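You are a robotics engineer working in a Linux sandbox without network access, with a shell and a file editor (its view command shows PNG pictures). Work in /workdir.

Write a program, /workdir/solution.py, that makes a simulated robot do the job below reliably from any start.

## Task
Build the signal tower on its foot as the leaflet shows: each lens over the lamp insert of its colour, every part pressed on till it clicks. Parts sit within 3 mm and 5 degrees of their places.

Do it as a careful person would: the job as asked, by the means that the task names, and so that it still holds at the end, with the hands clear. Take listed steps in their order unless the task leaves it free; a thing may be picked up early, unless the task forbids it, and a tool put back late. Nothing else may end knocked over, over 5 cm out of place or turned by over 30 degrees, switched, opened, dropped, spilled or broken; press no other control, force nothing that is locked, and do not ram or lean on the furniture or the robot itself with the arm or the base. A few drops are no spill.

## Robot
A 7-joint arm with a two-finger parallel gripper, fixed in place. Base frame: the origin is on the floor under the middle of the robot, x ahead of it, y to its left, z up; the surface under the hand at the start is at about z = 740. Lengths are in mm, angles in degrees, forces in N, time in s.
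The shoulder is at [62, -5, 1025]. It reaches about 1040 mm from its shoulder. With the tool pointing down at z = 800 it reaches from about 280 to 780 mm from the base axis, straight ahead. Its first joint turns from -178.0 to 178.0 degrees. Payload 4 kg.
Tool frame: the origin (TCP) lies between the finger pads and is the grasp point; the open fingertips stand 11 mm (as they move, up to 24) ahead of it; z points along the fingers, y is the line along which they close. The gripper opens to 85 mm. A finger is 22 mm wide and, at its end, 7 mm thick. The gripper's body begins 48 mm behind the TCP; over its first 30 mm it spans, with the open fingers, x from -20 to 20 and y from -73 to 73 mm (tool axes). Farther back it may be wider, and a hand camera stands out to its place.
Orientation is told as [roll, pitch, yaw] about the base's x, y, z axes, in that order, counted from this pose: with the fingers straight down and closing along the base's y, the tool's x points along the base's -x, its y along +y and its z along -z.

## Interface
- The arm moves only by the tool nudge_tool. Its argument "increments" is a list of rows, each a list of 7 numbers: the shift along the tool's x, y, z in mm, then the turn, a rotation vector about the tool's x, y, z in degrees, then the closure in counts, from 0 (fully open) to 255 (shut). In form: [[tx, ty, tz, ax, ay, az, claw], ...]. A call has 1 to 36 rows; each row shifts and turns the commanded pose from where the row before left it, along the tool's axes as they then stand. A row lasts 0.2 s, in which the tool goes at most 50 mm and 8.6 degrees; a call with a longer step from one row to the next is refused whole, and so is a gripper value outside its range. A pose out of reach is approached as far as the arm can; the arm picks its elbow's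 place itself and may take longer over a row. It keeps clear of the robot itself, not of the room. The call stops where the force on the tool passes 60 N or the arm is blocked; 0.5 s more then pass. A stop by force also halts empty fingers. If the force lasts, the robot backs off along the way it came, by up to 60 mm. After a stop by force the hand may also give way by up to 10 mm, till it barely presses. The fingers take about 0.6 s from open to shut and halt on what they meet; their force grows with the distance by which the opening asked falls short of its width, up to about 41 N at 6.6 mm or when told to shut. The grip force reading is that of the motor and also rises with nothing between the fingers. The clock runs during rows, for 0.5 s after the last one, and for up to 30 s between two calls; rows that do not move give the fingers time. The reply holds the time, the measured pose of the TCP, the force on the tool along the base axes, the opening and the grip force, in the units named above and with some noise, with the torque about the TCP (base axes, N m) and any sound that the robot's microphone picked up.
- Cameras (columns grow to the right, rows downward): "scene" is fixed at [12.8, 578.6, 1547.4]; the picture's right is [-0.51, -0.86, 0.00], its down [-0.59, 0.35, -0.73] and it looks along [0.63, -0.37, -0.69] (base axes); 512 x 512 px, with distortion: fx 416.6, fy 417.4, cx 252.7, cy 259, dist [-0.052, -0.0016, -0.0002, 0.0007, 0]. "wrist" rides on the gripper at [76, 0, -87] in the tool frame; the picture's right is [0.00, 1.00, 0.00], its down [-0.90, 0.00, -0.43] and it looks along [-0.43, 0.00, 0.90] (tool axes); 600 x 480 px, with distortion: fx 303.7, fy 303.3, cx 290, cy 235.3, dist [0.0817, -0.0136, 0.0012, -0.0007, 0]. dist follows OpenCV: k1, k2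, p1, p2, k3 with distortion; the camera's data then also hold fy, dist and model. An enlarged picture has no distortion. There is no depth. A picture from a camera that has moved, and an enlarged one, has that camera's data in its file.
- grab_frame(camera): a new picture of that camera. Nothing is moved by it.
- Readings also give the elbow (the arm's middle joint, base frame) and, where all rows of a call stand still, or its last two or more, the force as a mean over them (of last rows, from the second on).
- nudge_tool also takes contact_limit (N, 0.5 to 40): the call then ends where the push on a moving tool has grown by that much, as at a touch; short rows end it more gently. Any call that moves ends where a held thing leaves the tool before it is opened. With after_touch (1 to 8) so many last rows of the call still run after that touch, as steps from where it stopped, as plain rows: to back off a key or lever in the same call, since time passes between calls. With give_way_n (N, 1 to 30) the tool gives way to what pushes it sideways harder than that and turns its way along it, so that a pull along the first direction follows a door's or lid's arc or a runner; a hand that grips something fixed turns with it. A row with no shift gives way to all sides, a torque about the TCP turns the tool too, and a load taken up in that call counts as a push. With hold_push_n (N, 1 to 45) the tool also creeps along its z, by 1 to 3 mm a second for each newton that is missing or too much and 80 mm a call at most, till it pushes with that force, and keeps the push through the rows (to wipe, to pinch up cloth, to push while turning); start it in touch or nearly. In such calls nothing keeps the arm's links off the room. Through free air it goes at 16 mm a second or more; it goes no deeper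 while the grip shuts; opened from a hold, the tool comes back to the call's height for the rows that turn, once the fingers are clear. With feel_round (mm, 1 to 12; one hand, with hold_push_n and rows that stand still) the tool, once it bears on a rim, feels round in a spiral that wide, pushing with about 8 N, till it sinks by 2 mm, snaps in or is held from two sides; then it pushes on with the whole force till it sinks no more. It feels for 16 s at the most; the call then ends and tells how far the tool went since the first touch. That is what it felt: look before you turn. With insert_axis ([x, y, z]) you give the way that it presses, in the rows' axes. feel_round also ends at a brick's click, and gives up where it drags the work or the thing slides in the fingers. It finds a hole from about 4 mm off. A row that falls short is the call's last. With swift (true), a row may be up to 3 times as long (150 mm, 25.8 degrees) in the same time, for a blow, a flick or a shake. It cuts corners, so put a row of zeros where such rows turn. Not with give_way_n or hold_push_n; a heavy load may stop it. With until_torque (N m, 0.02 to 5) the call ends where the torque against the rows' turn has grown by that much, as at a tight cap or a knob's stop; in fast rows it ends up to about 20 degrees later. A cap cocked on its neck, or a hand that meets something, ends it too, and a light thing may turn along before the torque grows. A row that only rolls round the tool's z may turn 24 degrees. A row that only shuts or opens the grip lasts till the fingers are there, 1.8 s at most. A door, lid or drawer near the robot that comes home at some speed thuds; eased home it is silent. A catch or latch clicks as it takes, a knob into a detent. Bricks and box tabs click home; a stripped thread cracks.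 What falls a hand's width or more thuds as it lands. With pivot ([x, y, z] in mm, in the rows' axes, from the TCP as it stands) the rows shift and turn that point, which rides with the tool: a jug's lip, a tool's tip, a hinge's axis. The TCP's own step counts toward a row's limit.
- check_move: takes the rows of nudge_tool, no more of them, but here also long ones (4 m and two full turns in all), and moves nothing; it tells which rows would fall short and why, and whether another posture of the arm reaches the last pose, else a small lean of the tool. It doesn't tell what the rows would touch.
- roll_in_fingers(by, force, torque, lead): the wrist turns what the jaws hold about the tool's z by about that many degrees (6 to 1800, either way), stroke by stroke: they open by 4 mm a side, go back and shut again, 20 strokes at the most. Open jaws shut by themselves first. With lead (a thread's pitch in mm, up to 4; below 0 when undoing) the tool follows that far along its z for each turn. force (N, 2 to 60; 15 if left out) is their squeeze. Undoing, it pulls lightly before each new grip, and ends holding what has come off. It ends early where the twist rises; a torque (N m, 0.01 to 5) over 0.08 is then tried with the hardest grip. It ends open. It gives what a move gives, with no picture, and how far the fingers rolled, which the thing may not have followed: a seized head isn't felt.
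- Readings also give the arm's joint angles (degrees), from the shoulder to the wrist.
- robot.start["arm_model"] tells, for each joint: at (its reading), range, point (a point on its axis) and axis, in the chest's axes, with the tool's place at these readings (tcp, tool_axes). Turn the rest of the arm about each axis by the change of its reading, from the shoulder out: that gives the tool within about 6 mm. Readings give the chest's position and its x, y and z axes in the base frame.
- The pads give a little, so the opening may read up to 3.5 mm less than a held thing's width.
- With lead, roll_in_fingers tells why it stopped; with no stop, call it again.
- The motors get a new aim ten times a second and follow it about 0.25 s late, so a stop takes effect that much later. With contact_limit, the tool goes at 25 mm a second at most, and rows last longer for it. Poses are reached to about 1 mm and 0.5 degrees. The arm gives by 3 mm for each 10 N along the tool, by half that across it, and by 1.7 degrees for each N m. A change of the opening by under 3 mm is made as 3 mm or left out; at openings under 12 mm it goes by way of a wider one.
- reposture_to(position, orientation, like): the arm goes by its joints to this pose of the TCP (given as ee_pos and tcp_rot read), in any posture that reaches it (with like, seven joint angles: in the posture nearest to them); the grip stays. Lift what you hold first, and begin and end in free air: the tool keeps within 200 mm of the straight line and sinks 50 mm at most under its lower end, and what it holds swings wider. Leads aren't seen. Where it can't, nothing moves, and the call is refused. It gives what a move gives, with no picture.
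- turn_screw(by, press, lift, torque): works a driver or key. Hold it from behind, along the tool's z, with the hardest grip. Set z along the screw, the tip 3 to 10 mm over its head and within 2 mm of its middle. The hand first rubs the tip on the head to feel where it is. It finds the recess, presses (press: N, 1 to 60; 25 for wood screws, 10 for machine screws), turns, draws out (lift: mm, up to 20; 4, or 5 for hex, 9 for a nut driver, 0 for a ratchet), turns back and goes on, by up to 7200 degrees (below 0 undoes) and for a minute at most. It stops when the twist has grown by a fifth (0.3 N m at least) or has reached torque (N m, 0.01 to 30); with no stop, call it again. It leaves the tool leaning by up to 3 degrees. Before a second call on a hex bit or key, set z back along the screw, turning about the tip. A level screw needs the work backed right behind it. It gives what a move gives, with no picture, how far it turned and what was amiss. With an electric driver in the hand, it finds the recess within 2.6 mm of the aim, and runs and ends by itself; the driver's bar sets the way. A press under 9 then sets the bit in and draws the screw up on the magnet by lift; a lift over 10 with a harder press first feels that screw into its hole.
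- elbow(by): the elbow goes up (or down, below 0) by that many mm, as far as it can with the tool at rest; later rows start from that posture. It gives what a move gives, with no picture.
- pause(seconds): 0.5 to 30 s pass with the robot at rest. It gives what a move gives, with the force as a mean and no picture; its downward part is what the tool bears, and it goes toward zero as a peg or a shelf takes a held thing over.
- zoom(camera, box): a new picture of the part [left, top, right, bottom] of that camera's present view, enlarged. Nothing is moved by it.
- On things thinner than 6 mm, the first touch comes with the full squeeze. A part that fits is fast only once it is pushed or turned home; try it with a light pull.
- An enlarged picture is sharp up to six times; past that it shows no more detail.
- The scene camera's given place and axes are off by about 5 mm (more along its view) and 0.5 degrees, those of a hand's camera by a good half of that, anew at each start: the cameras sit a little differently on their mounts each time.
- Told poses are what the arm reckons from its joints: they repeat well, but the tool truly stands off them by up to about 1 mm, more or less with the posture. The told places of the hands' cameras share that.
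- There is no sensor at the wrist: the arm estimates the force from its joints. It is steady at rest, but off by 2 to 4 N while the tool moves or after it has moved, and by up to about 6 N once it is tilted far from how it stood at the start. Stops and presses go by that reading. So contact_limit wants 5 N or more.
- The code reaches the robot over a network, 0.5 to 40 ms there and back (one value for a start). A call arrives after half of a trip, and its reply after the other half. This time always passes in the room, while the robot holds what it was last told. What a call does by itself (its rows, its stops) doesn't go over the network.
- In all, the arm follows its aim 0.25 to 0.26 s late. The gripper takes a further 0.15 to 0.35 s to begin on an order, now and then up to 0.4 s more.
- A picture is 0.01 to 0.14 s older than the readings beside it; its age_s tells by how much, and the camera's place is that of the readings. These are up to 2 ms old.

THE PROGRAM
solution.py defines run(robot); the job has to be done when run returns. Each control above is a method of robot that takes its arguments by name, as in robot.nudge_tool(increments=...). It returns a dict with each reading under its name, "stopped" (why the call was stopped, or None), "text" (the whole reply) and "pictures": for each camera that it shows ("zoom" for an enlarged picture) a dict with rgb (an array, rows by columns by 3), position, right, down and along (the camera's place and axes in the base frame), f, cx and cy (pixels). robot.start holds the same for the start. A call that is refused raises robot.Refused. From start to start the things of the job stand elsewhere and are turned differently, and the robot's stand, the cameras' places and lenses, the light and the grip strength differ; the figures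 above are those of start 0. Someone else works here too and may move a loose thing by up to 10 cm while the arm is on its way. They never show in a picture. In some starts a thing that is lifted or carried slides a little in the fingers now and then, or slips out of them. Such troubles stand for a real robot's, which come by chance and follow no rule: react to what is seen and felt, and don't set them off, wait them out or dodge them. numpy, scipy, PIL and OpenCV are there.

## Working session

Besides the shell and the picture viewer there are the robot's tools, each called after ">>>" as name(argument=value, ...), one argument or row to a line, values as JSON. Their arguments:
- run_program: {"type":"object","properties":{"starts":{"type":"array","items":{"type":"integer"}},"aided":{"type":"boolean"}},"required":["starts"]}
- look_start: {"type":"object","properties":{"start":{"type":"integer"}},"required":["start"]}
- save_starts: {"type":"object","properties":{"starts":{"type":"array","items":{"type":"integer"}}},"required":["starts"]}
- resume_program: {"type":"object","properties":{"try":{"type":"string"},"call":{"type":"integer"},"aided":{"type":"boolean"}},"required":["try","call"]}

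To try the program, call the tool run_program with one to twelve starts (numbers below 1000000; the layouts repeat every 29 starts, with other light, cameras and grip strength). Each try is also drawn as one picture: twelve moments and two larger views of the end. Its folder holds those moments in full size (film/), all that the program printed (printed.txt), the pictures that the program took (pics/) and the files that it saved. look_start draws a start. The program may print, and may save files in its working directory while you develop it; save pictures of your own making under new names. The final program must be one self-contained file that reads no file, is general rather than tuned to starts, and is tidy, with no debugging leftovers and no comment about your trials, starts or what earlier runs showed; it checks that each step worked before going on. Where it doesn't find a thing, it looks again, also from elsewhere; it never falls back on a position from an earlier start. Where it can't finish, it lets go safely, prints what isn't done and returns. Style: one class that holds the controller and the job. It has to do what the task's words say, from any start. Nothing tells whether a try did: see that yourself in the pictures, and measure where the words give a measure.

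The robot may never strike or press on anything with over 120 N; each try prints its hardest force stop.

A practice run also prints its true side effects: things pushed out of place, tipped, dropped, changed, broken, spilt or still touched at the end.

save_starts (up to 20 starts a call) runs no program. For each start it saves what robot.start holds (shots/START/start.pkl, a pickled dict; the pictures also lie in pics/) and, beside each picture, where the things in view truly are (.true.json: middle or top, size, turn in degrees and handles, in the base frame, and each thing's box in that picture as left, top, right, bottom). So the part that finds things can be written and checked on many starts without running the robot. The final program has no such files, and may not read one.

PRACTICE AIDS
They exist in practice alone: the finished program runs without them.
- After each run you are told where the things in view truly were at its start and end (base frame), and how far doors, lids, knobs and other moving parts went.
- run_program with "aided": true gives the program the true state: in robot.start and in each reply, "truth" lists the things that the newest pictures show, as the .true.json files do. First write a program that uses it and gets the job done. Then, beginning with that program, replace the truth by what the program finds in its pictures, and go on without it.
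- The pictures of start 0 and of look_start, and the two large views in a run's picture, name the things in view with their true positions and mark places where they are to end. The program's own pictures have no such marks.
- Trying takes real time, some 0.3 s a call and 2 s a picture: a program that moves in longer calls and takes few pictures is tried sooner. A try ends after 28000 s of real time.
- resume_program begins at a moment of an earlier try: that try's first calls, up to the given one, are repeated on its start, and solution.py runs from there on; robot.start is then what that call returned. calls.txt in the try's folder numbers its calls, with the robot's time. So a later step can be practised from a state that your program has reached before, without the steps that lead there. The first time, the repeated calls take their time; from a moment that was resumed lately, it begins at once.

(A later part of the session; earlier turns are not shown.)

```bash
cd /workdir && wc -l main.py && sed -n 1,480p main.py
```

```text
1379 main.py
"""Builds the signal tower on its foot, in the order of the leaflet.

Every part is a solid of revolution, so its pose is a base point and an axis.
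Poses come from fitting a part's outline to the edges in the wrist camera's
pictures: on the table, in the fingers and on the tower alike. A part is picked
with a grip that also allows setting it on upright, is set on without force,
and is then pressed home with the fingertips. Lengths are in mm.
"""
from functools import lru_cache
from itertools import product
from types import SimpleNamespace as Record

import cv2
import numpy as np
from scipy.ndimage import map_coordinates, maximum_filter
from scipy.spatial.transform import Rotation

# ---------------------------------------------------------------- the parts
ORDER = [(colour, kind) for colour in ("blue", "green", "orange", "red")
         for kind in ("insert", "lens")] + [("black", "buzzer"), ("grey", "cap")]

# Materials. The coloured ones are also the channels of a view, followed by brightness.
MATERIALS = ["blue", "green", "orange", "red", "brass", "black", "grey", "nothing"]
BRASS, BLACK, GREY, NOTHING, TOP = range(4, 9)
HUES = [(-137, 35), (126, 35), (20, 11), (3, 11), (37, 9)]  # middle and half width, degrees

# Outlines as (height, radius, material up to the next point); "own" is the part's colour.
# A "top" face is told from the rest of its material by its shading.
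SOCKET = [(-7, 27, "black"), (-7, 22.7, "black"), (-1, 22.7, "black"), (0, 22, "black top"),
          (0, 8.9, "black"), (-9.3, 7.6, "brass"), (-9.3, 0, None)]
OUTLINES = {
    "insert": [(0, 0, "grey"), (0, 6.2, "grey"), (1.8, 7.5, "grey"), (9.8, 7.5, "own"),
               (9.8, 9.9, "own"), (33.5, 9.9, "own"), (35, 8.6, "own top"), (35, 0, None)],
    "lens": [(0, 0, "own"), (0, 27.5, "own"), (39.6, 27.5, "black")]
            + [(s + 50, r, m) for s, r, m in SOCKET],
    "buzzer": [(0, 0, "own"), (0, 27, "own"), (30, 27, "own top"), (30, 22.7, "own"),
               (35.5, 22.7, "own"), (37, 21.6, "own top"), (37, 0, None)],
    "cap": [(0, 0, "own"), (0, 27, "own"), (14, 27, "own top"), (17.5, 17, "own top"), (19, 0, None)],
    "foot": [(8, 38, "black"), (15, 38, "black"), (29, 27, "black")]
            + [(s + 53, r, m) for s, r, m in SOCKET],
}
# sink: how deep it enters the part below. band: the heights where the pads may hold it.
# bare: what must stay free of the fingers at its lower end. thumb: opening to press it with.
KINDS = {
    "insert": Record(height=35, radius=10, middle=22.5, sink=10, band=(11, 34), bare=12.5, thumb=0),
    "lens": Record(height=50, radius=27, middle=25, sink=7, band=(3, 42), bare=5, thumb=24),
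    "buzzer": Record(height=37, radius=27, middle=17, sink=7, band=(3, 29), bare=4, thumb=0),
    "cap": Record(height=19, radius=27, middle=8, sink=7, band=(1, 14), bare=2.5, thumb=0),
    "foot": Record(height=53, radius=38, middle=25),
}
PLATE = np.array([55., 45., 8.])  # half length, half width and height of the foot's plate
HOLDER_HEIGHT = 16
LEAFLET = Record(width=420, height=270, lean=np.radians(23))
PRESS_FORCES = (27, 27, 30, 33, 36)  # N, push by push
TRIES = 45  # for all parts together

# ---------------------------------------------------------------- the robot
UP = np.array([0., 0., 1.])
TOOL_DOWN = np.diag([-1., 1., -1.])
FLANGE = np.diag([-1., -1., 1.])
UPPER_ARM, FOREARM, HAND = 420.8, 314.4, 309.5
JOINT_AXES = np.array([[0, 0, 1], [0, 1, 0], [0, 0, -1], [0, 1, 0], [0, 0, -1], [0, 1, 0], [0, 0, -1.]])
JOINT_OFFSETS = (0, -11.8, 0, 13, 0, 0, 0)  # along each joint's axis
JOINT_LIMITS = np.array([170, 120, 170, 141, 170, 113, 170.])
JOINT_GIVE = np.array([1.06, 1.11, .71, .51, .15, .38, 0]) * 1e-6  # rad per N mm
TOOL_GIVE = .28  # mm per N
OPEN = 85.


def unit(v):
    v = np.asarray(v, float)
    return v / np.linalg.norm(v, axis=-1, keepdims=True)


def turn(axis, degrees):
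    return Rotation.from_rotvec(np.multiply.outer(np.radians(degrees), axis)).as_matrix()


def heading(degrees):
    return np.array([np.cos(np.radians(degrees)), np.sin(np.radians(degrees)), 0.])


def azimuth(v):
    return np.degrees(np.arctan2(v[1], v[0]))


def square_to(axis):
    """Two unit vectors square to an axis; the first is level."""
    first = unit(np.cross(UP, axis)) if abs(axis[2]) < .99 else unit(np.cross([0, 1., 0], axis))
    return first, np.cross(axis, first)


def rolls(axis, local_axis):
    """The tool's rotations, in steps of 15 degrees, that lay one of its directions along an axis."""
    world, local = (np.column_stack([*square_to(a), a]) for a in (axis, local_axis))
    return turn(axis, np.arange(0, 360, 15)) @ world @ local.T


def angle_between(a, b):
    return np.degrees(np.arccos(np.clip(a @ b, -1, 1)))


def swing(a, b):
    """The shortest rotation that takes direction a to direction b."""
    normal = np.cross(a, b)
    if np.linalg.norm(normal) < 1e-6:
        return np.eye(3) if a @ b > 0 else turn(square_to(a)[0], 180)
    return turn(unit(normal), np.degrees(np.arctan2(np.linalg.norm(normal), a @ b)))


def tool_frame(tilt, towards):
    """The tool leaning from straight down towards an azimuth, with the camera on that side."""
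    return turn(UP, towards + 180) @ turn([0, 1., 0], tilt) @ TOOL_DOWN


def segments_of(colour, kind):
    """An outline as rows of (height, radius, next height, next radius, material)."""
    points = OUTLINES[kind]
    return np.array([[s, r, s2 + 1e-3, r2, MATERIALS.index(m.replace("own", colour).split()[0]) + TOP * ("top" in m)]
                     for (s, r, m), (s2, r2, _) in zip(points, points[1:])])


def cast_solid(eye, rays, segments, base, axis):
    """The distance and material at which each ray meets a solid of revolution."""
    offset = eye - base
    s0, ds = offset @ axis, (rays @ axis)[:, None]
    s1, r1, s2, r2, material = segments.T
    slope = (r2 - r1) / (s2 - s1)
    reach = r1 + slope * (s0 - s1)
    a = 1 - ds ** 2 - (slope * ds) ** 2
    b = (rays @ offset)[:, None] - s0 * ds - reach * slope * ds
    c = offset @ offset - s0 ** 2 - reach ** 2
    with np.errstate(all="ignore"):
        root = np.sqrt(b * b - a * c)
        t = np.stack([(-b - root) / a, (-b + root) / a])
        share = (s0 + t * ds - s1) / (s2 - s1)
        t = np.where((share >= 0) & (share <= 1) & (t > 0), t, np.inf).min(0)
    depth = t.min(1)
    return depth, np.where(np.isfinite(depth), material[t.argmin(1)], NOTHING).astype(int)


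def cast_boxes(eye, rays, boxes):
    """The distance at which each ray meets the first of some axis-aligned boxes."""
    with np.errstate(all="ignore"):
        t = (boxes[None] - eye) / rays[:, None, None]
    enter, leave = t.min(2).max(2), t.max(2).min(2)
    return np.where((enter < leave) & (enter > 0), enter, np.inf).min(1)


def fingertip(opening):
    """How far the fingertips stand ahead of the TCP."""
    return np.sqrt(57.15 ** 2 - (opening / 2 - 6) ** 2) - 33


def hand_boxes(opening):
    """The fingers and their links as boxes in the tool frame: (lower corner, upper corner)."""
    half, tip = opening / 2, fingertip(opening)
    side = [[(-11, half, tip - 37.5), (11, half + 7, tip)],
            [(-11, half + 7, tip - 37.5), (11, half + 13, tip - 6)],
            [(-14, half, tip - 47), (14, half + 22, tip - 27)],
            [(-19, min(half, 18), tip - 66), (19, min(half + 40, 73), tip - 44)]]
    other = [[(lo[0], -hi[1], lo[2]), (hi[0], -lo[1], hi[2])] for lo, hi in side]
    span = 63 + opening / 8.5
    return np.array(side + other + [[(-20, -span, -100), (20, span, min(tip - 62, -44))]])


@lru_cache(maxsize=None)
def hand_points(opening):
    """Points on the hand, its cameras and the wrist in the tool frame."""
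    boxes = [(box, 8) for box in hand_boxes(opening)[[0, 1, 4, 5]]]
    boxes += [(box, 16) for box in hand_boxes(opening)[[2, 3, 6, 7, 8]]]
    boxes += [(box, 18) for box in np.array([[(-55, -20, -122), (-30, 20, -83)],
                                             [(35, -15, -120), (101, 15, -82)],
                                             [(35, -48, -170), (79, 48, -136)]])]
    points = []
    for (low, high), step in boxes:
        grid = np.array(list(product(*(np.linspace(a, b, int(np.ceil((b - a) / step)) + 1)
                                       for a, b in zip(low, high)))))
        points.append(grid[((grid == low) | (grid == high)).any(1)])
    ring = np.array([heading(a) for a in range(0, 360, 30)])
    points += [ring * (40 if z > -140 else 48) + UP * z for z in range(-80, -330, -22)]
    return np.vstack(points)


def cone(base, axis, length, radius, top_radius=None):
    """A cylinder or cut cone, as the function that gives points' distances from it."""
    slope = 0 if top_radius is None else (top_radius - radius) / length

    def distance(points):
        offset = points - base
        s = offset @ axis
        rho = np.sqrt(np.maximum((offset ** 2).sum(-1) - s ** 2, 0))
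        side = (rho - radius - slope * np.clip(s, 0, length)) / np.hypot(1, slope)
        end = np.maximum(-s, s - length)
        return np.hypot(np.maximum(side, 0), np.maximum(end, 0)) + np.minimum(np.maximum(side, end), 0)
    return distance


def block(middle, yaw, half_length, half_width, top):
    """A block that stands on the table, as the function that gives points' distances from it."""
    along, across = heading(yaw), heading(yaw + 90)

    def distance(points):
        offset = points - middle
        gaps = np.stack([np.abs(offset @ along) - half_length, np.abs(offset @ across) - half_width,
                         points[..., 2] - top])
        return np.linalg.norm(np.maximum(gaps, 0), axis=0) + np.minimum(gaps.max(0), 0)
    return distance


class TowerBuilder:
    """The controller of the arm and the job."""

    def __init__(self, robot):
        self.robot = robot
        self.sounds, self.last_press = [], 0
        self.claw = 0
        self.held = self.aim = None
        self.read(robot.start)
        self.shoulder = np.array(robot.start["chest position"]) + [60, 0, 0]
        picture = robot.start["pictures"]["wrist"]
        self.mount = self.camera_of(picture)
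        self.mount.eye = self.rotation.T @ (self.mount.eye - self.position)
        self.mount.axes = self.rotation.T @ self.mount.axes
        self.mount_shift, self.mount_turn = np.zeros(3), np.zeros(3)
        self.table = 740.
        scene = self.camera_of(robot.start["pictures"]["scene"])
        self.middle = self.on_level(scene, scene.centre[None], self.table)[0]
        self.white = None
        self.parts = [self.new_part(colour, kind) for colour, kind in ORDER]
        self.foot = self.new_part("black", "foot")
        self.built = []
        self.plate_yaw = self.holder = self.leaflet = None
        self.paper = []
        self.top = self.middle[None, None, :2].astype(np.float32)
        self.area = None

    @staticmethod
    def new_part(colour, kind):
        return Record(name=f"{colour} {kind}", colour=MATERIALS.index(colour), kind=kind, base=None,
                      axis=None, taken=0, refuted=[], segments=segments_of(colour, kind), **vars(KINDS[kind]))

    # ------------------------------------------------------------ controller
    def read(self, reply):
        """Takes in the readings of a reply. True if the call ran to its end."""
        self.position = np.array(reply["ee_pos"], float)
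        self.rotation = Rotation.from_euler("xyz", reply["tcp_rot"], degrees=True).as_matrix() @ TOOL_DOWN
        self.joints = np.array(reply["joint angles"], float)
        self.opening = round(np.clip(reply["grip_width"], 0, OPEN) * 2) / 2
        self.force = np.array(reply.get("mean force", reply["force"]), float)
        self.sounds.append(str(reply.get("heard", "")))
        stopped = reply["stopped"]
        if (stopped or not self.aim or np.linalg.norm(self.aim[0] - self.position) > 1.5
                or np.abs(self.aim[1] - self.rotation).max() > .02):
            self.aim = (self.position, self.rotation)
        if self.held and ("left the tool" in (stopped or "") or self.opening < self.held.width - 8):
            self.held.part.base = None
            self.held = None
        return not stopped

    def move(self, position, rotation=None, speed=150, rest=1, **options):
        """Moves the TCP along a straight line. True if nothing stopped it."""
        start, frame = self.aim
        rotation = frame if rotation is None else rotation
        spin = Rotation.from_matrix(frame.T @ rotation).as_rotvec()
        count = int(np.ceil(max(np.linalg.norm(position - start) / (speed * .2),
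                                np.degrees(np.linalg.norm(spin)) / 5, 1)))
        rows = []
        for _ in range(count):
            rows.append([*(frame.T @ (position - start) / count).tolist(),
                         *np.degrees(spin / count).tolist(), self.claw])
            frame = frame @ Rotation.from_rotvec(spin / count).as_matrix()
        rows += [[0] * 6 + [self.claw]] * rest
        self.aim = (position, rotation)
        return all(self.read(self.robot.nudge_tool(increments=rows[i:i + 36], **options))
                   for i in range(0, len(rows), 36))

    def rise(self, height, speed=100):
        """Goes straight up; a part that drops on the way doesn't end the move."""
        goal = self.aim[0] + UP * height
        return self.move(goal, speed=speed) or self.move(goal, speed=speed)

    def grip(self, opening):
        claw = int(np.clip(round((OPEN - opening) * 3), 0, 255))
        if claw != self.claw:
            self.claw = claw
            self.read(self.robot.nudge_tool(increments=[[0] * 6 + [claw]]))

    def heard(self, sound, since):
        return any(sound in entry for entry in self.sounds[since:])

    # ------------------------------------------------------------ kinematics
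    def chain(self, joints):
        """For rows of joint angles: every joint's place and axis, and the TCP's pose."""
        joints = np.atleast_2d(joints)
        frame, place = np.eye(3)[None], np.tile(self.shoulder, (len(joints), 1))
        places, axes = [], []
        for i, length in enumerate((0, 0, UPPER_ARM, 0, FOREARM, 0, HAND)):
            frame = frame @ turn(JOINT_AXES[i], joints[:, i])
            places.append(place)
            axes.append(frame @ JOINT_AXES[i])
            place = place + length * frame[:, :, 2] + JOINT_OFFSETS[i] * axes[-1]
        return Record(places=np.stack(places, 1), axes=np.stack(axes, 1), tcp=place, tool=frame @ FLANGE)

    def postures(self, position, rotation):
        """Joint angles that reach a pose, for several places of the elbow, and how awkward each is."""
        wrist = position - HAND * rotation[:, 2] - self.shoulder
        cosine = (wrist @ wrist - UPPER_ARM ** 2 - FOREARM ** 2) / (2 * UPPER_ARM * FOREARM)
        if abs(cosine) > .985:
            return np.zeros((0, 7)), np.zeros(0)
        q3 = np.radians(np.arange(-60, 61, 15))
        q4 = np.full_like(q3, np.arccos(cosine))
        out, side = FOREARM * np.sin(q4) * np.cos(q3), -FOREARM * np.sin(q4) * np.sin(q3)
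        level = np.sqrt(np.maximum(wrist[0] ** 2 + wrist[1] ** 2 - side ** 2, 0))
        q1 = np.arctan2(wrist[1], wrist[0]) - np.arctan2(side, level)
        q2 = np.arctan2(level, wrist[2]) - np.arctan2(out, UPPER_ARM + FOREARM * cosine)
        arm = Rotation.from_euler("ZYZ", np.c_[q1, q2, -q3]).as_matrix() @ turn(JOINT_AXES[3], np.degrees(q4))
        m = arm.transpose(0, 2, 1) @ rotation @ FLANGE
        q = np.degrees(np.c_[q1, q2, q3, q4, -np.arctan2(m[:, 1, 2], m[:, 0, 2]),
                             np.arccos(np.clip(m[:, 2, 2], -1, 1)), -np.arctan2(m[:, 2, 1], -m[:, 2, 0])])
        q = q[level > 100]
        q = (np.vstack([q, q * [1, 1, 1, 1, 1, -1, 1] + [0, 0, 0, 0, 180, 0, 180]]) + 180) % 360 - 180
        q = q[(np.abs(q) < JOINT_LIMITS).all(1) & (q[:, 1] > -5)]
        awkward = (np.abs(q) @ [0, 0, .4, 0, .12, 0, .08] + 2 * np.maximum(np.abs(q) - JOINT_LIMITS + 15, 0).sum(1)
                   + 2.5 * np.maximum(25 - np.abs(q[:, 5]), 0) + 1.5 * np.maximum(38 - q[:, 3], 0))
        return q, awkward

    def posture(self, position, rotation, near, lift=0):
        """The best posture for a pose that can also be reached so much higher, and its cost."""
        q, cost = self.postures(position, rotation)
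        if lift and len(q):
            raised, awkward = self.postures(position + UP * lift, rotation)
            if not len(raised):
                return None, np.inf
            apart = np.abs(q[:, None] - raised).max(2)
            cost = np.where(apart.min(1) < 25, np.maximum(cost, awkward[apart.argmin(1)]), np.inf)
        if not np.isfinite(cost).any():
            return None, np.inf
        cost = cost + .12 * np.abs(q - near).max(1)
        return q[cost.argmin()], cost.min()

    def give(self):
        """How far the arm gives, in mm per N, under a force from straight below."""
        chain = self.chain(self.joints)
        jacobian = np.cross(chain.axes[0], chain.tcp[0] - chain.places[0])
        return jacobian.T @ (JOINT_GIVE * jacobian[:, 2]) + TOOL_GIVE * UP

    # ------------------------------------------------------------ obstacles and travel
    def loose(self):
        """The parts that lie somewhere, known or not."""
        return [p for p in self.parts[len(self.built):] if not (self.held and p is self.held.part)]

    def rim(self):
        """The middle of the face that takes the next part."""
        shells = [p for p in self.built if p.kind != "insert"]
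        return self.foot.base + UP * (self.foot.height + sum(p.height - p.sink for p in shells))

    def summit(self):
        """The middle of the tower's highest face."""
        last = self.built[-1] if self.built else None
        return self.rim() + UP * (last.height - last.sink if last and last.kind == "insert" else 0)

    def obstacles(self, without=None):
        """Distance functions of all that stands on the table."""
        things = [cone(p.base, p.axis, p.height, p.radius) for p in self.loose()
                  if p.base is not None and p is not without]
        if self.foot.base is not None:
            base = self.foot.base
            things += [cone(base, UP, 16, 38), cone(base + UP * 16, UP, 12, 38, 27),
                       cone(base, UP, self.rim()[2] - base[2] - 7, 27),
                       cone(base, UP, self.rim()[2] - base[2], 27 if len(self.built) == len(ORDER) else 22.5),
                       cone(base, UP, self.summit()[2] - base[2], 10)]
        if self.plate_yaw is not None:
            things += [block(self.foot.base, self.plate_yaw, PLATE[0], PLATE[1], self.table + PLATE[2]),
                       block(self.foot.base, self.plate_yaw, PLATE[0] + 23, 12, self.table + PLATE[2])]
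        if self.holder:
            things.append(block(*self.holder, self.table + HOLDER_HEIGHT))
        if self.leaflet:
            things.append(self.leaflet_distance)
        return things

    def leaflet_distance(self, points):
        middle, yaw, half_width = self.leaflet
        offset = points - middle
        behind = offset @ heading(yaw)
        return np.max([offset[..., 2] * np.sin(LEAFLET.lean) - behind * np.cos(LEAFLET.lean),
                       np.abs(offset @ heading(yaw + 90)) - half_width,
                       offset[..., 2] - LEAFLET.height], axis=0) - 6

    @staticmethod
    def clearance(points, obstacles):
        return min((distance(points).min() for distance in obstacles), default=np.inf)

    @staticmethod
    def hull_points(part, base, axis):
        """Points on the cylinder round a part."""
        u, v = square_to(axis)
        ring = np.array([heading(a)[:2] for a in range(0, 360, 30)]) @ [u, v] * part.radius
        return np.vstack([base + axis * s + ring for s in np.linspace(0, part.height, 4)])

    def arm_clearance(self, joints, obstacles):
        """The room that is left round the upper arm and the forearm."""
        places = self.chain(joints).places
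        share = np.linspace(0, 1, 9)[:, None, None]
        points = np.concatenate([places[:, i] + share * (places[:, j] - places[:, i]) for i, j in ((0, 3), (3, 5))])
        return min(self.clearance(points, obstacles), points[..., 2].min() - self.table) - 55

    def hop_is_free(self, start, goal, points, obstacles, margin):
        """Whether the straight way in joint angles keeps clear, and near the straight line."""
        steps = int(np.abs(goal - start).max() / 2.5) + 3
        joints = np.linspace(start, goal, steps)
        chain = self.chain(joints)
        if chain.tcp[:, 2].min() < chain.tcp[[0, -1], 2].min() - 30:
            return False
        swept = chain.tcp[:, None] + points @ chain.tool.transpose(0, 2, 1)
        room = np.min([distance(swept).min(1) for distance in obstacles] + [swept[..., 2].min(1) - self.table], 0)
        away = np.minimum(*(np.linalg.norm(swept - swept[end], axis=2).max(1) + 5 * room[end] for end in (0, -1)))
        return (room > np.clip(away / 6, 0, margin)).all() and self.arm_clearance(joints, obstacles) > 0

    def ways_up(self, position, rotation, joints):
        """Ways to get clear from a pose: straight up by some height, then back from the shoulder."""
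        ways = []
        for height in (0, 40, 90, 150, 220, 300):
            if height:
                raised, _ = self.postures(position + UP * height, rotation)
                apart = np.abs(raised - joints).max(1)
                if not len(raised) or apart.min() > 35:
                    break
                joints = raised[apart.argmin()]
            ways += [Record(height=height, joints=joints, back=joints - lean * np.eye(7)[1], cost=height + 16 * lean)
                     for lean in (0, 7, 14, 24) if not lean or joints[1] - lean > -5]
        return ways

    def travel(self, position, rotation, joints, opening=None):
        """Goes to a pose in a given posture, as high as needed; an empty hand is set to an opening."""
        points = hand_points(self.opening)
        if self.held:
            points = np.vstack([points, self.hull_points(self.held.part, self.held.base, self.held.axis)])
        elif opening is not None:
            points = np.vstack([points, hand_points(opening)])[::2]
        obstacles = self.obstacles()
        ends = [[way for way in self.ways_up(*end) if self.hop_is_free(way.joints, way.back, points, obstacles, 0)]
                for end in ((self.position, self.rotation, self.joints), (position, rotation, joints))]
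        for up, down in sorted(product(*ends), key=lambda pair: pair[0].cost + pair[1].cost):
            if self.hop_is_free(up.back, down.back, points, obstacles, 22):
                break
        else:
            return False
        if up.height and not self.move(self.aim[0] + UP * up.height):
            return False
        if opening is not None:
            self.grip(opening)
        for way in (up, down):
            chain = self.chain(way.back)
            if way.cost > way.height and not self.hop(chain.tcp[0], chain.tool[0], way.back):
                return False
        return (self.hop(position + UP * down.height, rotation, down.joints)
                and (not down.height or self.move(position, rotation)))

    def hop(self, position, rotation, joints):
        """One move by the joints. A move that is refused is halved, and at last made in rows."""
        angles = Rotation.from_matrix(rotation @ TOOL_DOWN).as_euler("xyz", degrees=True)
        if np.abs(joints - self.joints).max() < 12:
            return self.move(position, rotation)
        try:
            reply = self.robot.reposture_to(position=position.tolist(), orientation=angles.tolist(),
                                            like=joints.tolist())
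        except self.robot.Refused:
            halfway = (self.joints + joints) / 2
            chain = self.chain(halfway)
            if not self.hop(chain.tcp[0], chain.tool[0], halfway):
                return False
            if np.abs(joints - self.joints).max() > 1.5 * np.abs(joints - halfway).max():
                return self.move(position, rotation)
            return self.hop(position, rotation, joints)
        self.aim = (position, rotation)
        return self.read(reply)

    def visit(self, position, rotation):
        """Travels with the hand open to a pose in free air, in the best posture."""
```

```bash
cd /workdir && sed -n 480,940p main.py
```

```text
        """Travels with the hand open to a pose in free air, in the best posture."""
        joints, _ = self.posture(position, rotation, self.joints)
        points = position + hand_points(OPEN) @ rotation.T
        return (joints is not None and self.clearance(points, self.obstacles()) > 5
                and self.travel(position, rotation, joints, OPEN))

    # ------------------------------------------------------------ pictures
    @staticmethod
    def camera_of(picture):
        return Record(eye=np.array(picture["position"], float),
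                      axes=np.column_stack([picture["right"], picture["down"], picture["along"]]),
                      focal=np.array([picture["f"], picture.get("fy", picture["f"])]),
                      centre=np.array([picture["cx"], picture["cy"]]),
                      dist=np.array(picture.get("dist", np.zeros(5)), float),
                      size=np.array(picture["rgb"].shape[1::-1]))

    @staticmethod
    def project(camera, points):
        local = (points - camera.eye) @ camera.axes
        xy = local[..., :2] / np.maximum(local[..., 2:], 1)
        if camera.dist.any():
            k1, k2, p1, p2, _ = camera.dist
            r2 = np.minimum((xy ** 2).sum(-1, keepdims=True), 3)
            xy = xy * (1 + k1 * r2 + k2 * r2 ** 2 + 2 * (xy @ [p2, p1])[..., None]) + r2 * [p2, p1]
        return xy * camera.focal + camera.centre

    @staticmethod
    def rays(camera, pixels):
        xy = cv2.undistortPoints(((pixels - camera.centre) / camera.focal).reshape(-1, 1, 2),
                                 np.eye(3), camera.dist)[:, 0]
        return unit(np.c_[xy, np.ones(len(xy))]) @ camera.axes.T

    def on_level(self, camera, pixels, height):
        """Where the rays through some pixels meet a level plane."""
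        rays = self.rays(camera, pixels)
        return camera.eye + rays * ((height - camera.eye[2]) / np.minimum(rays[:, 2], -.05))[:, None]

    def look(self, at=None, radius=0):
        """A view of the wrist camera: the whole picture, or the ball round a place enlarged."""
        if at is None:
            return self.view_of(self.robot.grab_frame(camera="wrist")["pictures"]["wrist"])
        local = self.rotation.T @ (at - self.position)
        pixels = self.project(self.mount, local + radius * np.vstack([np.eye(3), -np.eye(3)]))
        half = max(np.ptp(pixels, axis=0).max() / 2, 40) * np.array([1.25, 1])
        half = half * min(1, (self.mount.size / 2 / half).min())
        middle = np.clip(pixels.mean(0), half, self.mount.size - half)
        box = np.r_[middle - half, middle + half].tolist()
        return self.view_of(self.robot.zoom(camera="wrist", box=box)["pictures"]["zoom"])

    def view_of(self, picture):
        """A picture's corrected camera, with a channel for each colour and one for brightness."""
        view = self.camera_of(picture)
        view.eye = view.eye + self.rotation @ self.mount_shift
        view.axes = Rotation.from_rotvec(self.rotation @ self.mount_turn).as_matrix() @ view.axes
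        view.position, view.rotation, view.boxes = self.position, self.rotation, hand_boxes(self.opening)
        view.boxes[0, 0, 1] += 1.5
        view.boxes[4, 1, 1] -= 1.5
        view.boxes[8, 1, 2] = -55
        rgb = cv2.GaussianBlur(picture["rgb"].astype(np.float32), (0, 0), .7)
        if self.white is None:
            self.white = np.median(rgb[rgb.shape[0] // 4:rgb.shape[0] // 2].reshape(-1, 3), axis=0)
        red, green, blue = view.planes = np.ascontiguousarray((rgb / self.white).transpose(2, 0, 1), np.float32)
        view.value = np.maximum(np.maximum(red, green), blue)
        view.chroma = (red - (green + blue) / 2 + .866j * (green - blue)) / (view.value + .1)
        hue = np.angle(view.chroma, deg=True)
        strength = np.minimum(np.abs(view.chroma), .35)
        view.channels = np.stack([strength * np.maximum(1 - ((hue - middle) / width) ** 4, 0)
                                  for middle, width in HUES] + [np.log(view.value + .1)])
        return view

    @staticmethod
    def hand_depth(view, rays):
        return cast_boxes(view.rotation.T @ (view.eye - view.position), rays @ view.rotation, view.boxes)

    # ------------------------------------------------------------ fitting outlines
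    def edges(self, view, segments, base, axis, others):
        """The edges that a solid shows in a view, and the contrast to expect across each."""
        u, v = square_to(axis)
        offset = view.eye - base
        angles = np.linspace(0, 2 * np.pi, 48, endpoint=False)[:, None]
        points, tangents = [], []
        for s, r in np.unique(np.vstack([segments[:, :2], segments[:, 2:4]]).round(1), axis=0):
            if r > 0:
                points.append(base + s * axis + r * (np.cos(angles) * u + np.sin(angles) * v))
                tangents.append(np.cos(angles) * v - np.sin(angles) * u)
        for s1, r1, s2, r2, _ in segments[segments[:, 2] - segments[:, 0] > 3]:
            cosine = (r1 + (r2 - r1) / (s2 - s1) * (offset @ axis - s1)) / np.hypot(offset @ u, offset @ v)
            count = int((s2 - s1) / r1 * 8) + 1
            share = (np.arange(count)[:, None] + .5) / count
            for sign in (-1, 1) if abs(cosine) < 1 else ():
                angle = np.arctan2(offset @ v, offset @ u) + sign * np.arccos(cosine)
                out = np.cos(angle) * u + np.sin(angle) * v
                line = (s2 - s1) * axis + (r2 - r1) * out
                points.append(base + s1 * axis + r1 * out + share * line)
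                tangents.append(np.tile(unit(line), (count, 1)))
        points = np.vstack(points)
        distance = np.linalg.norm(points - view.eye, axis=1)
        normals = np.cross(unit(points - view.eye), np.vstack(tangents))
        length, normals = np.linalg.norm(normals, axis=1), unit(normals)
        rays = unit(np.vstack([points - .12 * normals, points + .12 * normals]) - view.eye)
        depth, material = (x.reshape(2, -1) for x in cast_solid(view.eye, rays, segments, base, axis))
        real = (depth.max(0) > distance - 1.5) & (material[0] != material[1])
        points, normals, distance, length = points[real], normals[real], distance[real], length[real]
        rays, depth, material = rays[np.tile(real, 2)], depth[:, real], material[:, real]
        pixels = self.project(view, points)
        seen = ((pixels > 3) & (pixels < view.size - 4)).all(1)
        local = (points - view.position) @ view.rotation
        pad = view.boxes[0]
        mirrored = (np.abs(np.abs(local[:, 1]) - pad[0, 1]) < 4) & (np.abs(normals @ view.rotation[:, 1]) > .8)
        mirrored &= (np.abs(local[:, 0]) < 16) & (local[:, 2] < pad[1, 2] + 3)
        hits = [cast_solid(view.eye, rays, *other) for other in others]
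        for other_depth, other_material in hits + [(self.hand_depth(view, rays), np.full(len(rays), BLACK))]:
            other_depth, other_material = other_depth.reshape(2, -1), other_material.reshape(2, -1)
            seen &= other_depth.min(0) > distance - 1.5
            material = np.where(other_depth < depth, other_material, material)
            depth = np.minimum(depth, other_depth)
        keep = seen & ~mirrored & (material[0] != material[1])
        a, b = material[:, keep] % TOP
        first = np.where(a == b, GREY, np.minimum(a, b))
        step = (self.project(view, points + normals) - pixels)[keep]
        return Record(points=points[keep], normals=normals[keep], pixels=pixels[keep], step=step,
                      length=length[keep] * np.where(a == b, .5, 1), scale=np.linalg.norm(step, axis=1),
                      channel=np.minimum(first, BLACK), faint=first == GREY,
                      gain=np.where(a < b, 1, -1) / np.select([first < BLACK, first == BLACK], [.22, -.3], .1),
                      seen=length[seen].sum() / max(length.sum(), 1))

    @staticmethod
    def across(image, edges, pixels, gap, *layer):
        """A picture's values a gap to either side of edges that lie at pixels (edge, trial, 2)."""
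        half = (edges.step * np.maximum(gap, 1 / edges.scale)[:, None])[:, None]
        return [map_coordinates(image, [*layer, p[..., 1], p[..., 0]], order=1, mode="nearest")
                for p in (pixels - half, pixels + half)]

    def contrast(self, view, edges, pixels, gap):
        """The contrast between materials across edges, as a share of the expected one."""
        layer = np.broadcast_to(edges.channel[:, None], pixels.shape[:2])
        a, b = self.across(view.channels, edges, pixels, np.maximum(gap, 1.4 / edges.scale), layer)
        contrast = (a - b) * edges.gain[:, None]
        return np.where(edges.faint[:, None], np.abs(contrast), contrast)

    def sharpness(self, view, edges, pixels, gap):
        """The step in colour across edges."""
        return np.linalg.norm([np.subtract(*self.across(plane, edges, pixels, gap)) for plane in view.planes], axis=0)

    def vote(self, view, segments, base, axis, shifts, others):
        """The best place for a solid on a grid of two deviations along the first two shifts."""
        edges = self.edges(view, segments, base, axis, others)
        if len(edges.points) < 12:
            return 0, base
        grid = np.array(list(product(np.linspace(-2, 2, 13), repeat=2)))
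        motion = np.stack([self.project(view, edges.points + shift) - edges.pixels for shift in shifts[:2]], 1)
        contrast = self.contrast(view, edges, edges.pixels[:, None] + grid @ motion, np.linalg.norm(shifts[0]) / 3)
        score = np.average(np.clip(contrast, -.5, 1), 0, edges.length) - .004 * (grid ** 2).sum(1)
        return score.max(), base + grid[score.argmax()] @ shifts[:2]

    def refine(self, view, segments, guess, base, axis, shifts, turns, others, windows):
        """Moves a solid onto the edges within ever narrower windows, held back towards a guess."""
        count, total = len(shifts), len(shifts) + len(turns)
        state = np.r_[np.linalg.lstsq(shifts.T, base - guess, rcond=None)[0], np.zeros(len(turns))]
        trials, information = np.linspace(-1, 1, 17), np.eye(total)
        for window in windows:
            edges = self.edges(view, segments, base, axis, others)
            if len(edges.points) < 12:
                return Record(base=base, axis=axis, score=0, seen=0)
            reach = np.maximum(window, 2.2 / edges.scale)
            offsets = reach[:, None] * trials
            pixels = edges.pixels[:, None] + offsets[..., None] * edges.step[:, None]
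            response = (self.sharpness(view, edges, pixels, reach / 8)
                        * np.clip(2 * self.contrast(view, edges, pixels, max(window / 3, .6)), 0, 1))
            strength = response.max(1)
            peak = np.maximum(response - .6 * strength[:, None], 0) ** 2 * (1.1 - trials ** 2)
            miss = (peak * offsets).sum(1) / (peak.sum(1) + 1e-12)
            pivot = edges.points.mean(0)
            jacobian = np.c_[edges.normals @ shifts.T, np.cross(edges.points - pivot, edges.normals) @ turns.T]
            trust = (np.minimum(strength / .08, 1) ** 2 * edges.length / reach ** 2
                     * np.where(edges.faint | (edges.channel == BRASS), 1.2, 3.6))
            change = np.zeros(total)
            for _ in range(4):
                weight = trust / (1 + ((miss - jacobian @ change) * 3 / reach) ** 2)
                information = jacobian.T @ (weight[:, None] * jacobian) + np.eye(total)
                change = np.linalg.solve(information, jacobian.T @ (weight * miss) - state)
            state = state + change
            rotation = Rotation.from_rotvec(change[count:] @ turns).as_matrix()
            base, axis = pivot + rotation @ (base - pivot) + change[:count] @ shifts, rotation @ axis
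        edges = self.edges(view, segments, base, axis, others)
        support = np.clip(self.contrast(view, edges, edges.pixels[:, None], .5), 0, 1)
        sharp = np.minimum(self.sharpness(view, edges, edges.pixels[:, None], .15) / .1, support)
        return Record(base=base, axis=axis, score=edges.length @ (support + sharp)[:, 0] / max(2 * edges.length.sum(), 44),
                      seen=edges.seen, covariance=shifts.T @ np.linalg.inv(information)[:count, :count] @ shifts)

    def fit(self, view, segments, guesses, shifts, turns=lambda axis: [], others=()):
        """The pose that suits a view best.

        guesses are (base, axis) pairs; shifts, and turns(axis) in degrees, are
        the ways in which the truth may differ from them, one deviation long.
        """
        shifts = np.array(shifts, float)
        wide = max(np.linalg.norm(shifts[0]) / 2, 2) * np.array([1, .7, .45])
        votes = sorted(((*self.vote(view, segments, base, axis, shifts, others), base, axis)
                        for base, axis in guesses), key=lambda vote: -vote[0])
        starts = [(guess, base, axis, wide) for score, base, guess, axis in votes[:4] if score >= votes[0][0] - .2]
        if len(guesses) <= 2:
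            starts += [(guesses[0][0], *guesses[0], windows) for windows in (wide, [])]
        fits = [self.refine(view, segments, guess, base, axis, shifts, np.radians(turns(axis)).reshape(-1, 3),
                            others, [*windows, .7, .5, .35, .3]) for guess, base, axis, windows in starts]
        return max(fits, key=lambda fit: fit.score)

    # ------------------------------------------------------------ finding things
    def tower(self):
        """The foot with what is built on it, as one solid."""
        segments, level = [self.foot.segments], self.foot.height
        for part in self.built:
            segments.append(part.segments + (level - part.sink) * np.array([1, 0, 1, 0, 0]))
            level += 0 if part.kind == "insert" else part.height - part.sink
        return np.vstack(segments), self.foot.base, UP

    def solids_near(self, place, without=None):
        """The solids that may hide what is at a place."""
        solids = [(p.segments, p.base, p.axis) for p in self.loose() if p.base is not None and p is not without
                  and np.linalg.norm(p.base - place) < 130]
        if self.foot.base is not None and without is not self.foot and np.linalg.norm(self.foot.base - place) < 300:
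            solids.append(self.tower())
        return solids

    def floor_at(self, place):
        """The height of what a part would lie on below a place."""
        if self.plate_yaw is not None and cone(self.rim() - UP * 5, UP, 60, 27)(place) < 0:
            return self.rim()[2]
        if self.plate_yaw is not None and block(self.foot.base, self.plate_yaw, *PLATE[:2], np.inf)(place) < 2:
            return self.table + PLATE[2]
        if self.holder and block(*self.holder, np.inf)(place) < -3:
            return self.table + HOLDER_HEIGHT
        return self.table

    def fit_resting(self, view, part, guesses, spread, height=0):
        """Fits a part that stands or lies, from guesses that are good to a spread in mm."""
        def turns(axis):
            return [] if abs(axis[2]) > .9 else [UP * 8, square_to(axis)[0] * 2 * height]
        return self.fit(view, part.segments, guesses, [[spread, 0, 0], [0, spread, 0], [0, 0, height + 1e-3]],
                        turns, self.solids_near(guesses[0][0], part))

    def rests(self, view, part, pixel, axes):
        """Poses with the given axes in which a part would rest with its middle at a pixel."""
        poses = []
        for axis in axes:
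            above = (part.radius if abs(axis[2]) < .9 else part.middle if axis[2] > 0
                     else part.height - part.middle)
            floors = [self.table]
            if self.plate_yaw is not None:
                floors = {self.floor_at(self.on_level(view, pixel[None], level + above)[0])
                          for level in (self.table + PLATE[2], self.rim()[2])}
            poses += [(self.on_level(view, pixel[None], floor + above)[0] - axis * part.middle, axis)
                      for floor in floors]
        return poses

    def seeds(self, view, mask, smallest, largest):
        """The middles of those blobs on the table whose half width lies in a range of mm."""
        depth = cv2.GaussianBlur(cv2.distanceTransform(mask.astype(np.uint8), cv2.DIST_L2, 5), (0, 0), 1)
        rows, columns = np.nonzero((depth == maximum_filter(depth, 7)) & (depth > 1.2))
        found = []
        for i in np.argsort(-depth[rows, columns])[:60]:
            pixel, radius = np.array([columns[i], rows[i]], float), depth[rows[i], columns[i]]
            place = self.on_level(view, pixel[None], self.table + 15)[0]
            width = radius * ((place - view.eye) @ view.axes[:, 2]) / view.focal[0]
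            on_leaflet = self.leaflet and self.leaflet_distance(np.linspace(view.eye, place, 30)).min() < -20
            on_table = cv2.pointPolygonTest(self.top, place[:2], True) > 10 and np.linalg.norm(place[:2]) < 1050
            if (smallest < width < largest and on_table and not on_leaflet
                    and all(np.linalg.norm(pixel - other) > 1.5 * size for other, size in found)):
                found.append((pixel, radius))
        return [pixel for pixel, _ in found[:4]]

    def unexplained(self, view, wanted):
        """The pixels that show neither the hand, the leaflet nor a thing that is already placed."""
        mask = view.beyond_hand.copy()
        outlines = [view.paper] if view.paper is not None else []
        for part in self.loose():
            if part.base is not None:
                outlines.append(self.project(view, self.hull_points(part, part.base, part.axis)))
        if self.foot.base is not None and wanted.colour == BLACK:
            shaft = Record(radius=27, height=self.rim()[2] - self.table)
            outlines += [self.project(view, self.hull_points(solid, self.foot.base, UP))
                         for solid in (shaft, Record(radius=38, height=16))]
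        for outline in outlines:
            cv2.fillConvexPoly(mask, cv2.convexHull(np.clip(outline, -2000, 2000).round().astype(np.int32)), 0)
        return mask > 0

    def detect(self, view, part):
        """Looks for a part anywhere in a whole picture and notes its pose."""
        def closed(mask, size=5):
            return cv2.morphologyEx(mask.astype(np.uint8), cv2.MORPH_CLOSE, np.ones((size, size))) > 0

        brightness = view.value / view.level
        if part.kind == "cap":
            around = cv2.medianBlur(np.clip(brightness * 128, 0, 255).astype(np.uint8), 121) / 128
            mask, widths = (brightness > 1.06 * around) & (np.abs(view.chroma) < .06), (5, 34)
        elif part.colour == BLACK:
            mask = (brightness < .6) & (np.abs(view.chroma) < .15)
            if part is self.foot:
                mask |= (view.channels[BRASS] > .2) & (brightness < 1.3)
            mask, widths = closed(mask, 3), (17, 50)
        else:
            mask, widths = closed(view.channels[part.colour] > .2), (4, 16 if part.kind == "insert" else 36)
        lying = [heading(a) for a in range(0, 360, 15)]
        families = [lying, [UP, -UP]] if part.kind == "insert" else [[UP]] if part is self.foot else [[UP], [-UP] + lying]
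        seeds = self.seeds(view, mask & self.unexplained(view, part), *widths)
        for axes in families:
            fits = [self.fit_resting(view, part, self.rests(view, part, pixel, axes), part.radius / 2.2)
                    for pixel in seeds]
            fits = [fit for fit in fits if self.is_plausible(view, part, fit)]
            if fits:
                best = max(fits, key=lambda fit: fit.score)
                part.base, part.axis = best.base, best.axis
                if self.plate_yaw is not None and (part.kind == "insert" or best.axis[2] < .9):
                    self.inspect(part, lying + [UP, -UP])
                return

    def is_plausible(self, view, part, fit):
        """Whether a fit shows a part. Any edge suits the grey cap, so it must also be pale and lie free."""
        if (fit.seen < .7 or fit.score < (.8 if part.kind == "cap" else .6)
                or any(np.linalg.norm(fit.base - place) < 15 for place in part.refuted)):
            return False
        middle = fit.base + fit.axis * part.middle
        column, row = np.clip(self.project(view, middle), 0, view.size - 1).astype(int)
        return part.kind != "cap" or (view.value[row, column] > .75 * view.level
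                                      and self.clearance(middle[None], self.obstacles(part)) > 0)

    def inspect(self, part, axes=None, spread=2.5):
        """Measures a resting part in an enlarged picture; one that isn't there becomes unknown."""
        middle = part.base + part.axis * part.middle
        view = self.look(middle, np.hypot(part.radius, part.height / 2) + 4 * spread)
        if axes:
            guesses = self.rests(view, part, self.project(view, middle), axes)
        else:
            both_ways = part.kind == "insert" and abs(part.axis[2]) < .9
            guesses = [(middle - axis * part.middle, axis) for axis in (part.axis, -part.axis)[:1 + both_ways]]
        fit = self.fit_resting(view, part, guesses, spread, height=.7)
        if fit.seen < .45:
            return True
        if fit.score < .68:
            middle = fit.base + fit.axis * part.middle
            axes = [turn(side, lean) @ fit.axis for side in square_to(fit.axis) for lean in (-12, 0, 12)]
            sight = unit(middle - view.eye)
            leaning = self.fit(view, part.segments, [(middle - axis * part.middle, axis) for axis in axes],
                               [*np.multiply(square_to(sight), spread), 5 * sight],
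                               lambda axis: np.multiply(square_to(axis), 8), self.solids_near(middle, part))
            fit = leaning if leaning.score > fit.score + .1 else fit
        part.base, part.axis = (fit.base, fit.axis) if fit.score > .55 else (None, None)
        return part.base is not None

    def scan(self, overview=False):
        """Takes a whole picture and brings all that it shows up to date."""
        view = self.look()
        pixels = np.mgrid[2:view.size[1]:4, 2:view.size[0]:4][::-1].reshape(2, -1).T
        free = ~np.isfinite(self.hand_depth(view, self.rays(view, pixels))).reshape(view.size[::-1] // 4)
        view.beyond_hand = cv2.resize(cv2.erode(free.astype(np.uint8), np.ones((3, 3))), tuple(view.size))
        view.level = np.median(view.value[(view.beyond_hand > 0) & (np.abs(view.chroma) < .03) & (view.value > .6)])
        if overview:
            self.find_top(view)
        self.find_paper(view)
        self.find_holder(view)
        for part in self.loose():
            if part.base is not None:
                fit = self.fit_resting(view, part, [(part.base, part.axis)], 3)
                if fit.seen > .75 and fit.score < .5:
                    part.base = None
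                elif fit.seen > .75 and fit.score > .7:
                    part.base, part.axis = fit.base, fit.axis
        rank = ["lens", "foot", "insert", "buzzer", "cap"]
        for part in sorted(self.loose() + [self.foot], key=lambda p: rank.index(p.kind)):
            if part.base is None:
                self.detect(view, part)

    def find_top(self, view):
        """Extends the known table top by the largest smooth, grey patch of a picture."""
        relief = cv2.morphologyEx(cv2.GaussianBlur(view.channels[BLACK], (0, 0), 1.5), cv2.MORPH_GRADIENT, np.ones((3, 3)))
        mask = (relief < .03) & (np.abs(view.chroma) < .06) & (view.value > .6 * view.level) & (view.beyond_hand > 0)
        mask = cv2.erode(cv2.medianBlur(mask.astype(np.uint8), 3), np.ones((9, 9)))
        patches = cv2.findContours(mask, cv2.RETR_EXTERNAL, cv2.CHAIN_APPROX_NONE)[0]
        if patches:
            points = self.on_level(view, max(patches, key=cv2.contourArea)[:, 0].astype(float), self.table)
            self.top = cv2.convexHull(np.vstack([self.top, points[:, None, :2].astype(np.float32)]))

    def find_paper(self, view):
        """Notes the outline of the leaflet, which is brighter and warmer than the table."""
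        warmth = cv2.GaussianBlur((view.chroma * np.exp(-.7j)).real, (0, 0), 2)
        mask = (view.value > 1.18 * view.level) & (warmth > .012) & (warmth < .15) & (view.beyond_hand > 0)
        mask = cv2.morphologyEx(mask.astype(np.uint8), cv2.MORPH_OPEN, np.ones((5, 5)))
        count, labels, stats, _ = cv2.connectedComponentsWithStats(cv2.dilate(mask, np.ones((9, 9))))
        view.paper = None
        if count > 1 and stats[1:, 4].max() > 1500:
            view.paper = np.argwhere((labels == stats[1:, 4].argmax() + 1) & (mask > 0))[::3, ::-1].astype(float)
            self.paper.append(self.on_level(view, view.paper, self.table))

    def place_leaflet(self):
        """Takes the longest straight side of the paper that faces the robot as its ground edge."""
        points = np.vstack(self.paper or [np.zeros((0, 3))])
        points = points[np.linalg.norm(points - self.middle, axis=1) < 750]
        if len(points) < 100:
            return
        sides = []
        for yaw in azimuth(points.mean(0)) + np.arange(-50, 50.5, 1):
            behind = points @ heading(yaw)
            front = np.percentile(behind, .2)
            edge = points[behind < front + 12] @ heading(yaw + 90)
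            sides.append((len(np.unique(edge // 15)), -np.ptp(behind), yaw, front, *np.percentile(edge, [1, 99])))
        _, _, yaw, front, low, high = max(sides)
        middle = heading(yaw) * front + heading(yaw + 90) * (low + high) / 2 + UP * self.table
        self.leaflet = (middle, yaw, max(LEAFLET.width - (high - low) / 2, LEAFLET.width / 2) + 10)

    def find_holder(self, view):
        """Notes the wooden insert holder, where it is seen whole."""
        mask = (view.channels[BRASS] > .22) & (view.value > .95 * view.level)
        mask = cv2.morphologyEx(mask.astype(np.uint8), cv2.MORPH_OPEN, np.ones((3, 3)))
        for contour in cv2.findContours(mask, cv2.RETR_EXTERNAL, cv2.CHAIN_APPROX_NONE)[0]:
            points = self.on_level(view, contour[:, 0].astype(float), self.table + HOLDER_HEIGHT)
            (x, y), (length, width), yaw = cv2.minAreaRect(points[:, :2].astype(np.float32))
            if width > length:
                length, width, yaw = width, length, yaw + 90
            if 188 < length < 220 and 36 < width < 60:
                self.holder = (np.array([x, y, self.table]), yaw, length / 2 + 1, width / 2 + 1)

    def find_plate(self, views):
        """Finds how the foot's plate is turned, from the contrast along its sides."""
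        share = np.linspace(-.95, .95, 40)[:, None]
        scores = {}
        for yaw, view in product(range(180), views):
            for long, wide, side in ((0, 1, 0), (1, 0, 90), (0, 1, 180), (1, 0, 270)):
                out = heading(yaw + side)
                line = self.foot.base + UP * PLATE[2] + out * PLATE[long] + share * heading(yaw + side + 90) * PLATE[wide]
                across = self.project(view, line[:, None] + np.linspace(-2, 2, 5)[:, None] * out)
                profile = map_coordinates(view.channels[BLACK], [across[..., 1], across[..., 0]], order=1, mode="nearest")
                scores[yaw] = scores.get(yaw, 0) + np.abs(np.median(np.diff(profile), axis=0)).sum()
        self.plate_yaw = max(scores, key=scores.get)

    def survey(self, wanted, least=1):
        """Looks over the table from above, from ever more places, till the wanted things are found."""
        places = [(0, 550, 40), (-28, 550, 40), (28, 550, 40), (14, 470, 16), (-14, 470, 16), (-42, 510, 28),
                  (42, 510, 28), (14, 700, 42), (-14, 700, 42), (-62, 540, 36), (62, 540, 36)]
        for count, (side, radius, tilt) in enumerate(places, 1):
            towards = azimuth(self.middle) + side
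            if self.visit(heading(towards) * radius + UP * (self.table + 340), tool_frame(tilt, towards)):
                self.scan(overview=True)
            if count >= least and all(part.base is not None for part in wanted):
                return True
        return False

    def calibrate(self):
        """Measures the foot from several sides, which also tells how the camera sits on its mount."""
        rows, values, views = [], [], []
        outwards = azimuth(self.foot.base)
        for side, tilt, distance, aside in ((0, 35, 280, 170), (-90, 0, 65, 0), (-90, 30, 110, 0), (0, 0, 55, 0),
                                            (0, 35, 70, 0), (90, 30, 110, 0), (90, 0, 65, 0), (0, 35, 280, -170)):
            rotation = tool_frame(tilt, outwards + side)
            if not self.visit(self.rim() + rotation @ [0, aside, -distance], rotation):
                continue
            view = self.look(self.foot.base + UP * 20, 75)
            fit = self.fit(view, self.foot.segments, [(self.foot.base, UP)], np.diag([5, 5, 5]),
                           others=self.solids_near(self.foot.base, self.foot))
            if fit.score < .55:
                continue
            lever = np.cross(np.eye(3), self.rotation.T @ (fit.base - view.eye)).T
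```

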